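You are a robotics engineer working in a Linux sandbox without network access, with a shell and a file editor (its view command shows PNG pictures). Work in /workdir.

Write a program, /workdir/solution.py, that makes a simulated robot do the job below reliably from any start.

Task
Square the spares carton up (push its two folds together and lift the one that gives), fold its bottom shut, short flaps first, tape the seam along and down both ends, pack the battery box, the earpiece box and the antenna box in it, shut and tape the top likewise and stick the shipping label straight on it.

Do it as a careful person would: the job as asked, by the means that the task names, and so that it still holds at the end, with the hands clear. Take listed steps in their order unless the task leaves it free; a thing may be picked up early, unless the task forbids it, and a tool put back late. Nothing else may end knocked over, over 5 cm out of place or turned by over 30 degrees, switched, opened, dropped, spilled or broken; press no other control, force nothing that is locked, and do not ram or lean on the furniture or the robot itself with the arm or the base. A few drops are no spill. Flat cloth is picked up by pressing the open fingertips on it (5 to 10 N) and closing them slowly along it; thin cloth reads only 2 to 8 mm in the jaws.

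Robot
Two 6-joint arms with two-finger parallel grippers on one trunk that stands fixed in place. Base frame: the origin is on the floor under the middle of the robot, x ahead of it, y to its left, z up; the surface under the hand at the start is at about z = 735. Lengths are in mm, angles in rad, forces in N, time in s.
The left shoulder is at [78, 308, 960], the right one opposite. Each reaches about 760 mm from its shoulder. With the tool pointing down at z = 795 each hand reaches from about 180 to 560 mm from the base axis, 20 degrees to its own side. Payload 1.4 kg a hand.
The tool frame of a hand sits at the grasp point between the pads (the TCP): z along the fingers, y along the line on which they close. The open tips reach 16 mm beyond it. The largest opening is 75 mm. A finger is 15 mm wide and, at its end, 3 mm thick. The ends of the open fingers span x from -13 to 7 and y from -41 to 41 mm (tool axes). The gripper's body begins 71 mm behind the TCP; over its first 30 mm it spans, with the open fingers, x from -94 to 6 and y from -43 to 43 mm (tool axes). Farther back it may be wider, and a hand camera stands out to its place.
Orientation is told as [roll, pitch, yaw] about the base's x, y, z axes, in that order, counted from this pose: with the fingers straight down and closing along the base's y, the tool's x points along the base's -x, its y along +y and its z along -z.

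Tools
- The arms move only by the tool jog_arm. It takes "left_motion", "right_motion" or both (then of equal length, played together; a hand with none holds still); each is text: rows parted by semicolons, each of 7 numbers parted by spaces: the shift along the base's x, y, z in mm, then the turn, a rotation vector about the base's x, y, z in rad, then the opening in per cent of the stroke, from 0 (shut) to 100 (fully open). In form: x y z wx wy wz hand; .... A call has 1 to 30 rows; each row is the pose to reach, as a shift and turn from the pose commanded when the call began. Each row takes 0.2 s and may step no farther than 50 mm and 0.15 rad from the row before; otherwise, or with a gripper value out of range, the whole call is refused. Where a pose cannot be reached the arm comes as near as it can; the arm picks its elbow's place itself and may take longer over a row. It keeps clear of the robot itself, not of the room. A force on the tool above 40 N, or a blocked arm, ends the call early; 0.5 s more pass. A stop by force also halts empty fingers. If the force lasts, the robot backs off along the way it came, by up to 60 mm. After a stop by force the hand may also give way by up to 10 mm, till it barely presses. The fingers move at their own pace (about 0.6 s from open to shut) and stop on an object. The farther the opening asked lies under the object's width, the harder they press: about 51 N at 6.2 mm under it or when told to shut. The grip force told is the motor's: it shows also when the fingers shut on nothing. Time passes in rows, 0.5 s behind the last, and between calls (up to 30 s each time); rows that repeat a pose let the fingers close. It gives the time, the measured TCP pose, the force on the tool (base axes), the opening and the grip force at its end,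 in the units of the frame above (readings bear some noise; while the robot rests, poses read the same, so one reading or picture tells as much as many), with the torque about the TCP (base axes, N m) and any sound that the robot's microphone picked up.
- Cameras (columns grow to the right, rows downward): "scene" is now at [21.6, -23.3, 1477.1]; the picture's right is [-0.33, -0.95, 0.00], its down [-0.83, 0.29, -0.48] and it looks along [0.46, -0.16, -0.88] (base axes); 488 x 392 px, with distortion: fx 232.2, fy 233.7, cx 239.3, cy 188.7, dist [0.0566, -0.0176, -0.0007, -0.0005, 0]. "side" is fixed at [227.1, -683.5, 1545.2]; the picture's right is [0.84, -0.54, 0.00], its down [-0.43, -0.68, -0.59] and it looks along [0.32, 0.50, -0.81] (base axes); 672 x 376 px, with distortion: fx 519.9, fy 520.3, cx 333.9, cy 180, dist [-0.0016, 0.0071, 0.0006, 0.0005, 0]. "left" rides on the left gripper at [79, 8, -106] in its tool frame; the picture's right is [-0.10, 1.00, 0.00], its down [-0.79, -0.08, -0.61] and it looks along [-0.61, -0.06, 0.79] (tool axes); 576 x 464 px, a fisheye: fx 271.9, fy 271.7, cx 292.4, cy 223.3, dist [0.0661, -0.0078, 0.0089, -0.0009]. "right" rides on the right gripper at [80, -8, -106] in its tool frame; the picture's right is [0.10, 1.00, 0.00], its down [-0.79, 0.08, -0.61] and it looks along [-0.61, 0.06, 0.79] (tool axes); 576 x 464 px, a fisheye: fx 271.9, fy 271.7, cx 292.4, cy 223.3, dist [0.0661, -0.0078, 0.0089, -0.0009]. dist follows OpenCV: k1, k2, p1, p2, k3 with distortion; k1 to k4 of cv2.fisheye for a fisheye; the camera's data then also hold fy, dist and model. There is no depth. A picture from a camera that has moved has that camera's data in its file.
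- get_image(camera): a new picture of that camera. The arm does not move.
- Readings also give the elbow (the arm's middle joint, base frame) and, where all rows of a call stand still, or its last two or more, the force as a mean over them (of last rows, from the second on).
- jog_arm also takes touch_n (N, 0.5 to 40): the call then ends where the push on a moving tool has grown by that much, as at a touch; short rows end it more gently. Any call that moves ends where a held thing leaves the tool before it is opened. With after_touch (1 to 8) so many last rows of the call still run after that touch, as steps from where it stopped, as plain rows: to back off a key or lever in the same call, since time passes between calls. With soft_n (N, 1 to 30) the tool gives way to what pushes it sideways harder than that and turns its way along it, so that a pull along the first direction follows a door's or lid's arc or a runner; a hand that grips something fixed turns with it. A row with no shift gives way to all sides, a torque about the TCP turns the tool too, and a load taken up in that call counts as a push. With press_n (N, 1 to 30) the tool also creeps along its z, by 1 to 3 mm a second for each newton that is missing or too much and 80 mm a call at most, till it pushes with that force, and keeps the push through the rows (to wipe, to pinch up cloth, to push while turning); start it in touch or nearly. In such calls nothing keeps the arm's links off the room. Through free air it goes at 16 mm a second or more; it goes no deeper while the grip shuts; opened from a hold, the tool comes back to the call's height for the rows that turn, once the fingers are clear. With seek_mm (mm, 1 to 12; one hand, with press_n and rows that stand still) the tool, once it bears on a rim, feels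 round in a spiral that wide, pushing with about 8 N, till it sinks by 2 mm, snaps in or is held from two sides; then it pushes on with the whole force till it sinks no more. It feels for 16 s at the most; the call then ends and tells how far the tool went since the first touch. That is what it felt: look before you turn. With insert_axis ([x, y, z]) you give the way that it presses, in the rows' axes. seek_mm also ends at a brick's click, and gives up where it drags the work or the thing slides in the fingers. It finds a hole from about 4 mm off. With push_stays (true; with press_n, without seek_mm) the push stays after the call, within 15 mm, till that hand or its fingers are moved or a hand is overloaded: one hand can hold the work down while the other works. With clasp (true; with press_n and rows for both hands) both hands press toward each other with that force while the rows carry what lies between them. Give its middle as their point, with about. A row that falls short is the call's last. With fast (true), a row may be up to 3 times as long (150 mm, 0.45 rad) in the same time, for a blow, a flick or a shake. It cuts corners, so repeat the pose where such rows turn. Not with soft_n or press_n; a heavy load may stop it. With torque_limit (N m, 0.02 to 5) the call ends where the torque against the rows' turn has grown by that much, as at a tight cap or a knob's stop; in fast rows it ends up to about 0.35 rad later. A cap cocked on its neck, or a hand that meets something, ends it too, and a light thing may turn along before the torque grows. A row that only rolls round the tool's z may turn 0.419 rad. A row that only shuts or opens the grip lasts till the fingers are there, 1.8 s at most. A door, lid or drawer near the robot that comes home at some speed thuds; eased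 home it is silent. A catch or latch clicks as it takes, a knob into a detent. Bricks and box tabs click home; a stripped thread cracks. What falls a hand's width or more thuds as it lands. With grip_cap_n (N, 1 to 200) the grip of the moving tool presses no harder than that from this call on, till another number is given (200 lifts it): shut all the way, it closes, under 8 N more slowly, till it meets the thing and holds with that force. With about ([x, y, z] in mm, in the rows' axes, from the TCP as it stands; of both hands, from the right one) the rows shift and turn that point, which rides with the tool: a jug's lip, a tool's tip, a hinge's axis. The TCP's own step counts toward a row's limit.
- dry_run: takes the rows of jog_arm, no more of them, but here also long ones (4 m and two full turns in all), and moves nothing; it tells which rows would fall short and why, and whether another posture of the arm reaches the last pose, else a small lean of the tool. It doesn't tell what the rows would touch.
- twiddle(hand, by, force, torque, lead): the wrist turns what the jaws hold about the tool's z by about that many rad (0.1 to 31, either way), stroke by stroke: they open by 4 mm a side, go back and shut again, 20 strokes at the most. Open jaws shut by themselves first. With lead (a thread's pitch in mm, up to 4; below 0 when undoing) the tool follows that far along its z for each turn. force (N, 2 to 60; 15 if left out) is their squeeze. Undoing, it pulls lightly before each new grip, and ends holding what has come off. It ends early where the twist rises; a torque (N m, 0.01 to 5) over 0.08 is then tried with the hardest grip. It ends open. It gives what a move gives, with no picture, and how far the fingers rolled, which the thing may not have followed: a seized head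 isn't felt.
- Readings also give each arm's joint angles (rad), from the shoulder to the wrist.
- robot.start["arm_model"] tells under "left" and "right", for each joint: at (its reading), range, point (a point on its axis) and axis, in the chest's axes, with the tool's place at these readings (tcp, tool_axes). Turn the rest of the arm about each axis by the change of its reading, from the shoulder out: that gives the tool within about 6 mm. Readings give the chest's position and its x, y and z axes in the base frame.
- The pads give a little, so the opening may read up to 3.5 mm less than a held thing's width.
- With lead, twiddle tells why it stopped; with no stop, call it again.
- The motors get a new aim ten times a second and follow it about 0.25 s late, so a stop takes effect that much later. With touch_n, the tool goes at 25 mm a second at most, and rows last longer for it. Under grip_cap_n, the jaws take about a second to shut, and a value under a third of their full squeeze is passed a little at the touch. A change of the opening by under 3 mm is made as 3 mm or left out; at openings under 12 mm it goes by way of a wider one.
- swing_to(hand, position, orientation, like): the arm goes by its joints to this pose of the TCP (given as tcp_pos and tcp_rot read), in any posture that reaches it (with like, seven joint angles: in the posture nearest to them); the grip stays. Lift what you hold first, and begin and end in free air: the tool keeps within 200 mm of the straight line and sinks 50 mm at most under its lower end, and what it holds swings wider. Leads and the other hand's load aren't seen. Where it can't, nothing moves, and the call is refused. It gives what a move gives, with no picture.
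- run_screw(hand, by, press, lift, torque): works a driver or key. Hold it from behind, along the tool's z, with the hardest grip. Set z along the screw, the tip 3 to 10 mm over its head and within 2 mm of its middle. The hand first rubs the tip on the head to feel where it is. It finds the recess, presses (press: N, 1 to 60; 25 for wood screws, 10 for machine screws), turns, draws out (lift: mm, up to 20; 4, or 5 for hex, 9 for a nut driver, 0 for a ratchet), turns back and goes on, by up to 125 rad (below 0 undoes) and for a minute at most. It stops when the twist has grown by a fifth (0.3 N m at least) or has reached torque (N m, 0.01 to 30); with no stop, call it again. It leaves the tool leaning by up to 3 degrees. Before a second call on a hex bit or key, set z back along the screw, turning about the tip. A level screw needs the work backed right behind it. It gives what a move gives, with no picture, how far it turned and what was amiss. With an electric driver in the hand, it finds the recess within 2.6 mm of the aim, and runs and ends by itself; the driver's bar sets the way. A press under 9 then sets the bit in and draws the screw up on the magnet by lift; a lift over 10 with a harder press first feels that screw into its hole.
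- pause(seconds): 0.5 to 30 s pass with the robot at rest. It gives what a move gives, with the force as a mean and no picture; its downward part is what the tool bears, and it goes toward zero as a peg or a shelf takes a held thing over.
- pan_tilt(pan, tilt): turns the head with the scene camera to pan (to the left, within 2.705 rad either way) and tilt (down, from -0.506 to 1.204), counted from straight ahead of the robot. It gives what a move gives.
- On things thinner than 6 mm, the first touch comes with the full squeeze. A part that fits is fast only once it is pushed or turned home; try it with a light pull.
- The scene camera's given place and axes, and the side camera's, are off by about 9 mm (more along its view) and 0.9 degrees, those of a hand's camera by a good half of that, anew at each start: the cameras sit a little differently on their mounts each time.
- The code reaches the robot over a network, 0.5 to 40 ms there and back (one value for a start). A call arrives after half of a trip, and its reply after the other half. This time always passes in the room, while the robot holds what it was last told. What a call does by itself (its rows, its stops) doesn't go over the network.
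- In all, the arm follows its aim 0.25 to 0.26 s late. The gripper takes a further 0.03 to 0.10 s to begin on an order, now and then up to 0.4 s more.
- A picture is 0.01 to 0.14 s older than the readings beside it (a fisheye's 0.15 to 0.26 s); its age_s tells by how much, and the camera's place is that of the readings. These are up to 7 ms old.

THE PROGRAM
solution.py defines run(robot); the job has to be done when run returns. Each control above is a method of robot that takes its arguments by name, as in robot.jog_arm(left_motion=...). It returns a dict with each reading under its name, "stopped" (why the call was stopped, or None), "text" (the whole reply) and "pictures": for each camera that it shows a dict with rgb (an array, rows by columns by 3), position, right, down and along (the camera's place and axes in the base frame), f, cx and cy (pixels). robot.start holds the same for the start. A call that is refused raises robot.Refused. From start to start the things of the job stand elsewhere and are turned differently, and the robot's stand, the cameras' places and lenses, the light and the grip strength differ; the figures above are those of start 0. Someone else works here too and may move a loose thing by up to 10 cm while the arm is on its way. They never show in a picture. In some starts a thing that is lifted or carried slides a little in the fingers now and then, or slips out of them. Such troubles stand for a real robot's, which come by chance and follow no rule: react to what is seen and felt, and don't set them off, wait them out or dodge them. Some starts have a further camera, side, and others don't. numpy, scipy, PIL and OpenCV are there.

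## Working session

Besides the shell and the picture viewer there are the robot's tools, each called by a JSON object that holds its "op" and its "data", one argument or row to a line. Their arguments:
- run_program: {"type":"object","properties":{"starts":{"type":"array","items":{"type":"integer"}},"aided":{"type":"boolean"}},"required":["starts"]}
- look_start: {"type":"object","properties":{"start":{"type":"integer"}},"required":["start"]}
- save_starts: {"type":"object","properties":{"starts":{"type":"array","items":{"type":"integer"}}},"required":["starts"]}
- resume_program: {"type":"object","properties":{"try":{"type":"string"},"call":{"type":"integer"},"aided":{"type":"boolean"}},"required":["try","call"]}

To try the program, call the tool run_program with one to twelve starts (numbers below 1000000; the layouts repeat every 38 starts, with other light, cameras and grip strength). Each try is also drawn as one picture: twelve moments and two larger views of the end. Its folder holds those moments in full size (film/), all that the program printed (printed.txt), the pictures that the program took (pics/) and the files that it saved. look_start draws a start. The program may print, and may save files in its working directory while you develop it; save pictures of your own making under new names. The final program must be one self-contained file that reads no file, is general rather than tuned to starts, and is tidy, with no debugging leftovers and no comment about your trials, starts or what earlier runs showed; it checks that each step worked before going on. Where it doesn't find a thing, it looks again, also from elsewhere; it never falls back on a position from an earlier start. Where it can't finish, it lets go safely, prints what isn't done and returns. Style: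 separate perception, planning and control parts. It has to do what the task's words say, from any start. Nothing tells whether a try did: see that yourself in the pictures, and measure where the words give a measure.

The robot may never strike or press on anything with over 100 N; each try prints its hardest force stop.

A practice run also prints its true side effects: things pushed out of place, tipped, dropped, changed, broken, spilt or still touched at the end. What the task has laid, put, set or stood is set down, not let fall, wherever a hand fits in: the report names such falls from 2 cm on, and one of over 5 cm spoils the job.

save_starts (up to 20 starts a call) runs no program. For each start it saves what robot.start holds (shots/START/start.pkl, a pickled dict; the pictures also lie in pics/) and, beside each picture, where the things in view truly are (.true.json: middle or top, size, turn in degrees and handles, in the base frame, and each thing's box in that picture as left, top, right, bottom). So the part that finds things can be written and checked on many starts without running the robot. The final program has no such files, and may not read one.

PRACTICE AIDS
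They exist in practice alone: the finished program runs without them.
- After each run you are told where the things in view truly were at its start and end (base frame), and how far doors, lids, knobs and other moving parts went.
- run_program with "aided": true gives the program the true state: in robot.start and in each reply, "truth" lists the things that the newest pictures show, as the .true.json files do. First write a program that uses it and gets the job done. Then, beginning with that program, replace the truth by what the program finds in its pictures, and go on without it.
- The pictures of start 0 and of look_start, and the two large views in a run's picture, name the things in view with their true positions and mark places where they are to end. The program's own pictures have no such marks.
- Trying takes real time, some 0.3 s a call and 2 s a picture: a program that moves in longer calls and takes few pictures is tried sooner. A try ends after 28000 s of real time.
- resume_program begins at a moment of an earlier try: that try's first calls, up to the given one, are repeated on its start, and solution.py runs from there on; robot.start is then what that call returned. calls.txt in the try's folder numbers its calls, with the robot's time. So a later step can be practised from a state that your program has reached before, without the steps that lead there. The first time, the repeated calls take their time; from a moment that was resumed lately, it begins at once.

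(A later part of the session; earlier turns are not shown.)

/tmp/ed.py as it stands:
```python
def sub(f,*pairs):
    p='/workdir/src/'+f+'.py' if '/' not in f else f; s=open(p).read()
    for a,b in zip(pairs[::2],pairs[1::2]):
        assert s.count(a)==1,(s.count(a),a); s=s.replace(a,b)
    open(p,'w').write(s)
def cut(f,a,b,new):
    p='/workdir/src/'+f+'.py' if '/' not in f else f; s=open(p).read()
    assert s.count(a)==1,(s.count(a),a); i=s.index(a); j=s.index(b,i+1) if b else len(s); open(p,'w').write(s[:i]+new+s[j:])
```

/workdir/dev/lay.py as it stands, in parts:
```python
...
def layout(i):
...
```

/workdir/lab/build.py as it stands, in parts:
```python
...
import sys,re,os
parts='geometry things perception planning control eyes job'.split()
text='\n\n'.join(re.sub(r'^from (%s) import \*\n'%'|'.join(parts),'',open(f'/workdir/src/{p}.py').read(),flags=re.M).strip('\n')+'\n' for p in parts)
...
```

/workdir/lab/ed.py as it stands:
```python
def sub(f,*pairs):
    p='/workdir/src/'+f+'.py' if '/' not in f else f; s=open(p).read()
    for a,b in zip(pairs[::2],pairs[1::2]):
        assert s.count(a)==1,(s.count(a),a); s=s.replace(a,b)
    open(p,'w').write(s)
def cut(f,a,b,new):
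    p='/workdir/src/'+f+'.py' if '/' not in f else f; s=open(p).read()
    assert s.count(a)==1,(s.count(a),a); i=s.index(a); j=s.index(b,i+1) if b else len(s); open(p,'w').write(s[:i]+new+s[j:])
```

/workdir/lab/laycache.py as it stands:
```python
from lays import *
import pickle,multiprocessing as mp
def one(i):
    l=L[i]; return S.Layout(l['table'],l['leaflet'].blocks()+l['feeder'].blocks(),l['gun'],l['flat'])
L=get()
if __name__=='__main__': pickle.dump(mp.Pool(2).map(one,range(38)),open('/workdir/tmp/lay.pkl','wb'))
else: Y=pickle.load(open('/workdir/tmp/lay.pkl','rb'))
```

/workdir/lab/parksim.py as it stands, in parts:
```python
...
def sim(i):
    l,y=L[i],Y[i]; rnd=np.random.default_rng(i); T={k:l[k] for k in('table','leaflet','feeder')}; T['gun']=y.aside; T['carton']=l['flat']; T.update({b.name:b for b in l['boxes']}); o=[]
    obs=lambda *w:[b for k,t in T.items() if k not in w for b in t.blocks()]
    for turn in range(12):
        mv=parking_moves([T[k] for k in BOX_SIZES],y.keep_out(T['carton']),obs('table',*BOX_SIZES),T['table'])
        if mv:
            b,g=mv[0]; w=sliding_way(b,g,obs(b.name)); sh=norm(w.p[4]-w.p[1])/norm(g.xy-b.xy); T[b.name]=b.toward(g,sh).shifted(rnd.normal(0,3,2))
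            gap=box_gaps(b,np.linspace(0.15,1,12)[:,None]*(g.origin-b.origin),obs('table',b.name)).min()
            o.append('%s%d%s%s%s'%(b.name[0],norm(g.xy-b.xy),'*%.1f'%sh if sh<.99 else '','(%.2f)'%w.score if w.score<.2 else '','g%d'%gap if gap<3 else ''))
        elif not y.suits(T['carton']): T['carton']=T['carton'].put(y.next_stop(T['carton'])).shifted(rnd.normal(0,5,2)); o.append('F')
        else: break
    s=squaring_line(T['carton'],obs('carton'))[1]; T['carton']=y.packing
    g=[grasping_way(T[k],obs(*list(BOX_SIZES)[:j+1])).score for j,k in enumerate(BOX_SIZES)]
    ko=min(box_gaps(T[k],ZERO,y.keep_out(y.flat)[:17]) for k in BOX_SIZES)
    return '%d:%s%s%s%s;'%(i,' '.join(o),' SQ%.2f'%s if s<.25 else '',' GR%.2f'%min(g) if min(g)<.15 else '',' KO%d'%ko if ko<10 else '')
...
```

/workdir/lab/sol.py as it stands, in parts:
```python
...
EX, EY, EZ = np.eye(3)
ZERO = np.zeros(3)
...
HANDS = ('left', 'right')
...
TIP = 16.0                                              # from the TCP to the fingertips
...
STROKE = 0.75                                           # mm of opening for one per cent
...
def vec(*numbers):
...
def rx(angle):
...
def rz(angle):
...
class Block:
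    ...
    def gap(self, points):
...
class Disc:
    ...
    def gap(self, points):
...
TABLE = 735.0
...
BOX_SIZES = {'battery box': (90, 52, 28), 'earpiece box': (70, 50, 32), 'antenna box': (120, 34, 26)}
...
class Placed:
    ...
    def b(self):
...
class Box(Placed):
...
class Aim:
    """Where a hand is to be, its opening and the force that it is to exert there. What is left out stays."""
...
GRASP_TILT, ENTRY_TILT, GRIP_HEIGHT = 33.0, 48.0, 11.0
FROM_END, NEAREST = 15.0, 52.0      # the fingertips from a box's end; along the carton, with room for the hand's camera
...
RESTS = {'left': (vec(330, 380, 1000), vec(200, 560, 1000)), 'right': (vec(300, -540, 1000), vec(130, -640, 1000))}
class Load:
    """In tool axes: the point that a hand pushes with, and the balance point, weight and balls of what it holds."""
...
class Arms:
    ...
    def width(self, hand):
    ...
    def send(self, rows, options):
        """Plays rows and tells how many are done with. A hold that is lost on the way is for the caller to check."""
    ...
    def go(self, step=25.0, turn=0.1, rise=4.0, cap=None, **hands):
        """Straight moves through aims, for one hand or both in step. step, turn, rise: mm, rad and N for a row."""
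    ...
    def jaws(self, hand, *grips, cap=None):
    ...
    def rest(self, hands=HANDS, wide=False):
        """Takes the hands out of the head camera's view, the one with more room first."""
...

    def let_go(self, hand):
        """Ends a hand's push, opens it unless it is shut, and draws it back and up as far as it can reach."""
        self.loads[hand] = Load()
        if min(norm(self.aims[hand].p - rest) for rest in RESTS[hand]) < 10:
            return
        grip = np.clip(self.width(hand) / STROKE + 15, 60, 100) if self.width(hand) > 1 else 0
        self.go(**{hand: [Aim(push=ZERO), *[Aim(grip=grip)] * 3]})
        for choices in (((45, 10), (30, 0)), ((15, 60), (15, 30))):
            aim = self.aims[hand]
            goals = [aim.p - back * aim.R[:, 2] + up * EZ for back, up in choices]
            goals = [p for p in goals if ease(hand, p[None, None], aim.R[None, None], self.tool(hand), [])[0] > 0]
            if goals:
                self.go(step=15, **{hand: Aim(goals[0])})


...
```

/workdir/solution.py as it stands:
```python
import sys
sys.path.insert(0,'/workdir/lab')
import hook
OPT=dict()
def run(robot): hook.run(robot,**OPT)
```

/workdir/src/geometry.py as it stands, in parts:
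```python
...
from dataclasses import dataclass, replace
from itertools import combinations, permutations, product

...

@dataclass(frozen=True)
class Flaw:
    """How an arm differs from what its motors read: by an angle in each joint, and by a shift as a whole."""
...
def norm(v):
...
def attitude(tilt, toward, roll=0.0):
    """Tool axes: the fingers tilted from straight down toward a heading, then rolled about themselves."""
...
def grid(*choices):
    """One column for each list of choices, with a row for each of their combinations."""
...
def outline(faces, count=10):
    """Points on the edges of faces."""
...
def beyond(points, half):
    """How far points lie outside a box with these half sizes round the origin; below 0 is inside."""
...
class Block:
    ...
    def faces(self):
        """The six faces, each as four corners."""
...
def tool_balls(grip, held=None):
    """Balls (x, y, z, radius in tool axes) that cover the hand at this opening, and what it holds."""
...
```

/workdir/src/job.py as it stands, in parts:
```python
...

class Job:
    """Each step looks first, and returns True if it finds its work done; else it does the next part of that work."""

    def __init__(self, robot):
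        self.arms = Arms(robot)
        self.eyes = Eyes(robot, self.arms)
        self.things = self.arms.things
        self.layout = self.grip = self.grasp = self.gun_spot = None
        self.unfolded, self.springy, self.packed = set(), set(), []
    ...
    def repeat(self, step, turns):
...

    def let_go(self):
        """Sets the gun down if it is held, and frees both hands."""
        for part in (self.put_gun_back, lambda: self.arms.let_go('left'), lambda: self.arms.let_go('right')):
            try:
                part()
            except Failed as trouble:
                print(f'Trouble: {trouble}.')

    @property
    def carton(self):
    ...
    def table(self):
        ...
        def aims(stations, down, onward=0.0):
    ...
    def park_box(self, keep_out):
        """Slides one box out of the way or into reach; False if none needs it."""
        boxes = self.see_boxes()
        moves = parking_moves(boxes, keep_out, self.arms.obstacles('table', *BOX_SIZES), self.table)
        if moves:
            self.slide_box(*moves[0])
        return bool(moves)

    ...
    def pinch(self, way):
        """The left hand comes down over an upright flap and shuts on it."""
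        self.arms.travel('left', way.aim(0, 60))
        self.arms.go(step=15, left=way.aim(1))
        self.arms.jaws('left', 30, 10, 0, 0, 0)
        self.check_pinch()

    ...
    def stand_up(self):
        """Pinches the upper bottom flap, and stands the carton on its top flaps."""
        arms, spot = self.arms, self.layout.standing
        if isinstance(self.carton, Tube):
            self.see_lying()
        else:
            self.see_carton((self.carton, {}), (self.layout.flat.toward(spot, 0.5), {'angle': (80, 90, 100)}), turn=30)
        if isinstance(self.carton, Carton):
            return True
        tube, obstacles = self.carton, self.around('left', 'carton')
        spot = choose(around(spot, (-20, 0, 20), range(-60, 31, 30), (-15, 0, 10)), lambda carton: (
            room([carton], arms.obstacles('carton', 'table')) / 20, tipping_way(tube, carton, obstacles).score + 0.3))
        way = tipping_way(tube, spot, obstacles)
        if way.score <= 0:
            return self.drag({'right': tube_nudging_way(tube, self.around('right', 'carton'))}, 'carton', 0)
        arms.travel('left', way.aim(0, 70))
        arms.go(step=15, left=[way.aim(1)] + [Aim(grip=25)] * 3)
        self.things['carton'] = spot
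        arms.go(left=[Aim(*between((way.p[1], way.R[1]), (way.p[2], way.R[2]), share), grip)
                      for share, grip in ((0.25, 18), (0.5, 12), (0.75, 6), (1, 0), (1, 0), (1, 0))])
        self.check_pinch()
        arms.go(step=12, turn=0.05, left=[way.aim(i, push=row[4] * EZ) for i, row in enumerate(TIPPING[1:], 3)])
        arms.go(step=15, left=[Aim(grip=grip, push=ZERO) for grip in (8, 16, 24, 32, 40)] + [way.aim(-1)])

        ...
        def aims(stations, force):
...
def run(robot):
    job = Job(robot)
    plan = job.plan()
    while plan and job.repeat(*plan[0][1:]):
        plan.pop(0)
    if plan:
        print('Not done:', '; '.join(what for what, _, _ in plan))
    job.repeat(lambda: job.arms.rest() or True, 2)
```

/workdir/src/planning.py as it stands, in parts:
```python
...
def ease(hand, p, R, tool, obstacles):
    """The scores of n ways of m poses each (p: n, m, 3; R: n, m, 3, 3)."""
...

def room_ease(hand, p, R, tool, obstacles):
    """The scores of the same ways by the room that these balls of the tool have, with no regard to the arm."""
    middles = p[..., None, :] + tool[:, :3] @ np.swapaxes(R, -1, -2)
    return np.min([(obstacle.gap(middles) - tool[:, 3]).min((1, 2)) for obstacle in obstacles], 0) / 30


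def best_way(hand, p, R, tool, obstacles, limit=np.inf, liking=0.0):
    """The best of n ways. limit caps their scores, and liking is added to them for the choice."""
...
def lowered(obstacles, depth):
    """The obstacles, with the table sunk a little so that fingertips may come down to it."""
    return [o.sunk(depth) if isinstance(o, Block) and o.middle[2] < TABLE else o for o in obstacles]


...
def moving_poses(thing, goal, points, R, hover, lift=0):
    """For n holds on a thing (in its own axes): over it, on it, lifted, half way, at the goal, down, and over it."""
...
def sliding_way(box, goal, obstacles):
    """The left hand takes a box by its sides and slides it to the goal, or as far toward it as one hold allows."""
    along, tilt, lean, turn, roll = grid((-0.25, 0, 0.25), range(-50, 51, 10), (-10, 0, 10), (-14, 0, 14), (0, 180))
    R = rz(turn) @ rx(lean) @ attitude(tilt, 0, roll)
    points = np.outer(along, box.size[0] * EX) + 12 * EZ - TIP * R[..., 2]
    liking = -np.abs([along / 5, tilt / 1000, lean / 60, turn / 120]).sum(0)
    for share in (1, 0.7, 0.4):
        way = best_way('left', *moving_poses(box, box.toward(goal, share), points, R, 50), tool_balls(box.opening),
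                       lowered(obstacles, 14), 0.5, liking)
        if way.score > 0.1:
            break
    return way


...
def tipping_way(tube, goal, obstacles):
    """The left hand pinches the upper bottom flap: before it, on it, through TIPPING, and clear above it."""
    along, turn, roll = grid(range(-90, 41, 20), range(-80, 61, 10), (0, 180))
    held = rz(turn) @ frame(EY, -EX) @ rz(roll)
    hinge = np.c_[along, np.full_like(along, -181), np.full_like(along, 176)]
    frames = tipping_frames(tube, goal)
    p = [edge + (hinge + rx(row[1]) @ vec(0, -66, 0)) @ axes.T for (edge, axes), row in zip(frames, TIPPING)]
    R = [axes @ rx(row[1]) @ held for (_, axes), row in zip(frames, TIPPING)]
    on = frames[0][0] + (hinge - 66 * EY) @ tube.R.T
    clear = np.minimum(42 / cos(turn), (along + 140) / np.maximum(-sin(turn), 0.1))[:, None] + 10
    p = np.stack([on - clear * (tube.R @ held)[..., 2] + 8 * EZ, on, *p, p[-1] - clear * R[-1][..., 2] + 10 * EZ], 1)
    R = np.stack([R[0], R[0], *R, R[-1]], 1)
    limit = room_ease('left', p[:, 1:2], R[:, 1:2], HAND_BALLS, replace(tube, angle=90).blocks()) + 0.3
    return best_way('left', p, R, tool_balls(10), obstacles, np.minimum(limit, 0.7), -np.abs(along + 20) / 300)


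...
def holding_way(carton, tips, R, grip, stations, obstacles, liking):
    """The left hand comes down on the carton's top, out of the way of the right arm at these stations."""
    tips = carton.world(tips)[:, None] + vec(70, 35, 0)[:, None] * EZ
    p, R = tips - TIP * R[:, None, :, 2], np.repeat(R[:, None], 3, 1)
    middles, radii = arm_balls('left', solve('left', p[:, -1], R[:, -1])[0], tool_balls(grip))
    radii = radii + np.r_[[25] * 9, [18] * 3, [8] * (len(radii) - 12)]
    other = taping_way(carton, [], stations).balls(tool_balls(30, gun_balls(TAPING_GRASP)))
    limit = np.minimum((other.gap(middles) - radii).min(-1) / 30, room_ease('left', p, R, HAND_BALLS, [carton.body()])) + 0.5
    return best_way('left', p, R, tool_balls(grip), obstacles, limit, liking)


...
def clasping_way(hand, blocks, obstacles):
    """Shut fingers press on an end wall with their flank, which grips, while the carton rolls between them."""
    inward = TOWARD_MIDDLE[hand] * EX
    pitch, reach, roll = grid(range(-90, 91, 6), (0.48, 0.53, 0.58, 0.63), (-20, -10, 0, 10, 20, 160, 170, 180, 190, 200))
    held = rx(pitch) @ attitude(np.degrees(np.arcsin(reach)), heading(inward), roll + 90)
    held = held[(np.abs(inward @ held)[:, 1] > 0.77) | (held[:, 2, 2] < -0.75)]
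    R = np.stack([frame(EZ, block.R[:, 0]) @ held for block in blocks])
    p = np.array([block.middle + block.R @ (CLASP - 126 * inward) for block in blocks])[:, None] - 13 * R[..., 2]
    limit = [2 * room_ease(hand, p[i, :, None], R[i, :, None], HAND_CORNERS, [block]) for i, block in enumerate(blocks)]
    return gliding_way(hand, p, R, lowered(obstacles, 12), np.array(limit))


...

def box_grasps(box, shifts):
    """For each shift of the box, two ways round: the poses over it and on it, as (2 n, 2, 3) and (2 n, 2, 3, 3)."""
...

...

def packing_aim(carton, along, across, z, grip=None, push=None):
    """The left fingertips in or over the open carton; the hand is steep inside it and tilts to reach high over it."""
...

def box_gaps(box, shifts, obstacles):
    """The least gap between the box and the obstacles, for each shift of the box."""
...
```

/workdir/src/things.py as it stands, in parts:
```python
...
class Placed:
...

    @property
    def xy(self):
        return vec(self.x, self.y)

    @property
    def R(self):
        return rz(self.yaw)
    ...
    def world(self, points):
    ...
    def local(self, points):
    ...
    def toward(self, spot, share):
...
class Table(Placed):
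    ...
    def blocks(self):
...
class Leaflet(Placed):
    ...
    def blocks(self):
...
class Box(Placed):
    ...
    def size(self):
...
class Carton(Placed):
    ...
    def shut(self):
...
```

View /tmp/v.png

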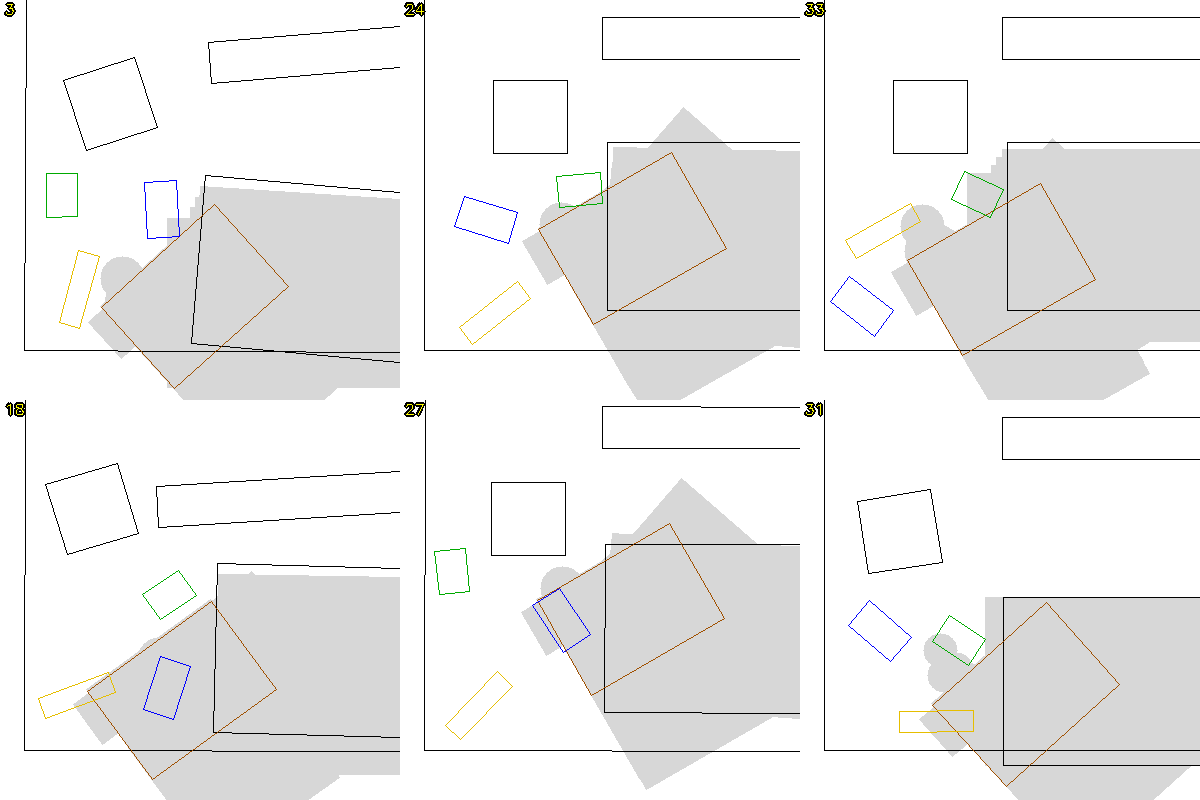

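```bash
cd /workdir && export OMP_NUM_THREADS=1 PYTHONPATH=$PYTHONPATH:lab:tmp && cat > tmp/e.py <<'E'
from ed import *
cut('planning',"def box_gaps(",None,'''def box_gaps(box, spots, obstacles):
    """The least gap between the box and the obstacles, for each of its spots (x, y, yaw)."""
    rim = box.local(outline(box.faces()[4:], 5))
    return np.min([obstacle.gap(at_spots(spots, rim)).min(-1) for obstacle in obstacles], 0)


def pair_gaps(box, spots, other, other_spots):
    """The gap between two boxes, for each pair of their spots."""
    rim = at_spots(spots, box.local(outline(box.faces()[4:5], 4))) - at_spots(other_spots, ZERO[None])
    return beyond((rim @ rz(other_spots[..., 2]))[..., :2], other.size[:2] / 2).min(-1)


def parking_ways(box, keep_out, obstacles, layout):
    """The best ways for a box, with their costs: to a spot out of the way, on the table, within reach and not far."""
    moves = grid(range(-360, 301, 15), range(-120, 301, 15), range(-60, 91, 30)).T
    inside = layout.table.inside(box.origin + moves * vec(1, 1, 0))
    moves, inside = (values[(inside > 28) | ~moves.any(-1)] for values in (moves, inside))
    ways, moved = box.spot + moves[:, None] * np.linspace(0.15, 1, 6)[:, None], moves.any(-1)
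    gaps, later = box_gaps(box, ways[:, -1], keep_out), lowered(layout.obstacles, 14) + layout.packing.blocks()
    grasp = ease('left', *box_grasps(box, ways[:, -1]), tool_balls(box.opening), later).reshape(-1, 2).max(-1)
    lacks = (np.maximum(14 + 12 * moved - gaps, 0) + 5 * np.maximum(10 - gaps, 0)
             + 100 * np.maximum(0.15 + 0.2 * moved - grasp, 0)
             + moved * (np.maximum(8 - box_gaps(box, ways, obstacles).min(-1), 0) + 0.3 * np.maximum(45 - inside, 0)))
    costs = norm(moves * vec(1, 1, 1.5)) + 100 * moved + 20 * lacks
    best = np.argsort(costs)[:150]
    return ways[best], costs[best]


def parking_moves(boxes, keep_out, obstacles, layout):
    """The boxes that have to be slid aside, each with its goal, in an order that keeps them off one another."""
    ways, costs = zip(*(parking_ways(box, keep_out, obstacles, layout) for box in boxes))
    moved = [(way[:, -1] != box.spot).any(-1) for box, way in zip(boxes, ways)]

    def spread(values, *axes):
        return np.expand_dims(values.T if axes[0] > axes[-1] else values, tuple(set(range(len(boxes))) - set(axes)))

    def hindrance(i, j):
        """For box i moving before box j."""
        first = pair_gaps(boxes[i], ways[i], boxes[j], boxes[j].spot).min(-1)
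        second = pair_gaps(boxes[j], ways[j], boxes[i], ways[i][:, None, -1:])
        wanted = 22 + 10 * (moved[i][:, None] | moved[j])
        lacks = 2 * (np.maximum(8 - first, 0)[:, None] + np.maximum(8 - second.min(-1), 0))
        return spread(20 * (lacks + np.maximum(wanted - second[..., -1], 0)), i, j)

    numbers = range(len(boxes))
    hindrances = {pair: hindrance(*pair) for pair in permutations(numbers, 2)}
    alone = sum(spread(costs[i], i) for i in numbers)
    totals = {order: alone + sum(map(hindrances.get, combinations(order, 2))) for order in permutations(numbers)}
    order = min(totals, key=lambda order: totals[order].min())
    picks = np.unravel_index(totals[order].argmin(), alone.shape)
    return [(boxes[i], Box(*ways[i][picks[i], -1], boxes[i].name)) for i in order if moved[i][picks[i]]]
''')
cut('planning',"def box_grasps(","def packing_aim",'''def box_grasps(box, spots, askew=0):
    """For each spot of the box, two ways round: the poses over it and on it, as (2 n, 2, 3) and (2 n, 2, 3, 3)."""
    spots = (spots[:, None] + vec((0, 0, 0), (0, 0, 180))).reshape(-1, 3)
    tips = at_spots(spots, grid([box.size[0] / 2 - FROM_END], [0], GRIP_HEIGHT + vec(70, 0)).T)
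    R = np.repeat(attitude(GRASP_TILT, spots[:, 2] + askew)[:, None], 2, 1)
    return tips - TIP * R[..., 2], R


def grasping_way(box, obstacles):
    """The hold for packing. If the fingers have to come askew, the box turns as they shut."""
    ways = (best_way('left', *box_grasps(box, box.spot[None], askew), tool_balls(box.opening), lowered(obstacles, 14))
            for askew in (0, -8, 8, -16, 16))
    return max(ways, key=lambda way: min(way.score, 0.15))


''')
sub('planning','''    """The obstacles, with the table sunk a little so that fingertips may come down to it."""''','''    """The obstacles, with the table and the flat carton sunk a little so that fingertips may come down to them."""''',
"o.middle[2] < TABLE else","o.middle[2] < TABLE + 10 else","+ 12 * EZ - TIP","+ 13 * EZ - TIP")
sub('things',"""    @property
    def R(self):""","""    @property
    def spot(self):
        return vec(self.x, self.y, self.yaw)

    @property
    def R(self):""","@dataclass(frozen=True)\nclass Placed:",'''def at_spots(spots, points):
    """Where points of a thing (k, 3) lie when it stands at each of these spots (..., 3: x, y, yaw)."""
    return spots[..., None, :] * vec(1, 1, 0) + TABLE * EZ + points @ rz(-spots[..., 2])


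@dataclass(frozen=True)
class Placed:''')
sub('job',"*BOX_SIZES), self.table)","*BOX_SIZES), self.layout)")
sub('lab/parksim.py',"*BOX_SIZES),T['table'])","*BOX_SIZES),y)","np.linspace(0.15,1,12)[:,None]*(g.origin-b.origin)","b.spot+np.linspace(0.15,1,12)[:,None]*(g.spot-b.spot)","T[k],ZERO,","T[k],T[k].spot,",
"sh=norm(w.p[4]-w.p[1])/norm(g.xy-b.xy);","sh=min((1,.7,.4),key=lambda s:norm(b.toward(g,s).world(b.local(w.p[1]))-w.p[4]));","'%s%d%s%s%s'%(b.name[0],norm(g.xy-b.xy),","'%s%d%s%s%s%s'%(b.name[0],norm(g.xy-b.xy),'t'*(g.yaw!=b.yaw).__int__(),")
E
python3 tmp/e.py; python3 lab/build.py; time python3 lab/parksim.py
```

```text
2714 lines; 19 long
0:a42 e33 b150t F; 1:b75 e60 F; 2:b174tg2 a94t; 3:e33t a63t b128t F; 4:e33 F SQ0.20; 5:a60 e105t F; 6:b76 a30t e114 F; 7:e76 b138t F; 8:b33t e96t F F; 9:e114 F; 10:e54 a33 b75t F; 11:a60 b162 F; 12:a54 b128t e0t F; 13:b67 a75 e87t F; 14:e45 b45 F; 15:b91 F F; 16:e33 b96t F; 17:a54 e96t F; 18:e106t a75t b189t F; 19:e100t b21t F; 20:b30 e30 a30 F; 21:e75t a109t F; 22:b106 F; 23:b33t e117 F; 24:b42 e105t F; 25:e127t*0.7 e42*0.4 e21*0.4(0.09) a33 F; 26:b45 a42 e120t F; 27:e30t b120t F; 28:e134t F; 29:b75 e67t; 30:e117 F; 31:b67t e128t a120; 32:e67t b63 F; 33:a61t e195t*0.4(0.10) e91t*0.4(-0.00) e47t F; 34:b109t*0.7 b33 e114t*0.4 e80*0.4 e47 a33*0.4(0.09) F; 35:a45 F; 36:b47 e128 F; 37:F;
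real	6m20.507s
user	10m7.611s
sys	1m16.079s
```

```bash
cd /workdir && export OMP_NUM_THREADS=1 PYTHONPATH=$PYTHONPATH:lab:tmp && cat > tmp/e.py <<'E'
from ed import *
sub('planning',"""        way = best_way('left', *moving_poses(box, box.toward(goal, share), points, R, 50), tool_balls(box.opening),
                       lowered(obstacles, 14), 0.5, liking)
""","""        p, R = moving_poses(box, box.toward(goal, share), points, held, 50)
        limit = room_ease(p[:, 1:2], R[:, 1:2], tool_balls(box.opening), obstacles) + 0.25
        way = best_way('left', p, R, tool_balls(box.opening - 45), obstacles, np.minimum(limit, 0.6), liking)
""","    R = rz(turn) @ rx(lean) @ attitude(tilt, 0, roll)\n","    held, obstacles = rz(turn) @ rx(lean) @ attitude(tilt, 0, roll), lowered(obstacles, 14)\n",
"13 * EZ - TIP * R[..., 2]","13 * EZ - TIP * held[..., 2]","def room_ease(hand, p,","def room_ease(p,","room_ease('left', p[:, 1:2]","room_ease(p[:, 1:2]","room_ease('left', p, R","room_ease(p, R","room_ease(hand, p[i","room_ease(p[i",
"""    inside = layout.table.inside(box.origin + moves * vec(1, 1, 0))
    moves, inside = (values[(inside > 28) | ~moves.any(-1)] for values in (moves, inside))
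""","""    middles = box.origin + moves * vec(1, 1, 0)
    inside, free = layout.table.inside(middles), np.all([part.gap(middles + 10 * EZ) > 5 for part in keep_out], 0)
    moves, inside = (values[(inside > 28) & free | ~moves.any(-1)] for values in (moves, inside))
""")
cut('control',"    def let_go(self, hand):","        for choices in",'''    def at_rest(self, hand):
        return min(norm(self.aims[hand].p - rest) for rest in RESTS[hand]) < 10

    def release(self, hand):
        """Opens a hand where it is, unless it is shut on nothing."""
        if self.width(hand) > 1 and not self.at_rest(hand):
            aim = replace(self.aims[hand], grip=np.clip(self.width(hand) / STROKE + 15, 60, 100))
            self.send([{hand: (self.sent[hand], aim)}] * 3, {})

    def draw_back(self, hand):
        """Ends a hand's push, and draws it back and up as far as it can reach."""
        self.loads[hand] = Load()
        if self.at_rest(hand):
            return
        self.go(**{hand: Aim(push=ZERO)})
''')
cut('job',"    def let_go(self):","    @property",'''    def let_go(self):
        """Sets the gun down if it is held, and frees both hands. What fails is tried once more after the rest."""
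        parts = [self.put_gun_back] + [partial(part, hand) for part in (self.arms.release, self.arms.draw_back)
                                       for hand in HANDS]
        for part in [part for part in parts if not succeeds(part)]:
            succeeds(part)

''')
sub('job',"class Job:",'''def succeeds(action):
    try:
        action()
    except Failed as trouble:
        print(f'Trouble: {trouble}.')
        return False
    return True


class Job:''',"    job.repeat(lambda: job.arms.rest() or True, 2)","    job.repeat(job.stand_clear, 2)",
"    @property\n    def carton(self):","    def stand_clear(self):\n        self.arms.rest()\n        return True\n\n    @property\n    def carton(self):")
sub('geometry',"from itertools","from functools import partial\nfrom itertools")
E
python3 tmp/e.py; python3 lab/build.py dev; time python3 lab/parksim.py 25 33 34 18 3 2
```

```text
2737 lines; 18 long
25:e127t a33 F; 33:a61t e195t F; 34:b109t e109t a21*0.4(0.10) F; 18:e106t a75t b189t F; 3:e33t a63t b128t F; 2:b174tg2 a94t;
real	0m49.549s
user	1m22.563s
sys	0m9.726s
```

```bash
cd /workdir && export OMP_NUM_THREADS=1 PYTHONPATH=$PYTHONPATH:lab:tmp && cat > tmp/e.py <<'E'
from ed import *
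sub('control',"aim)}] * 3, {})","aim)}] * 3, {'grip_cap_n': 200})")
sub('job',"self.arms.jaws('left', 30, 10, 0, 0, 0)","self.arms.jaws('left', 30, 10, 0, 0, 0, cap=200)","arms.go(step=15, left=[way.aim(1)] + [Aim(grip=25)] * 3)","arms.go(step=15, cap=200, left=[way.aim(1)] + [Aim(grip=25)] * 3)")
E
python3 tmp/e.py; python3 lab/build.py dev
```

```text
2737 lines; 18 long
```

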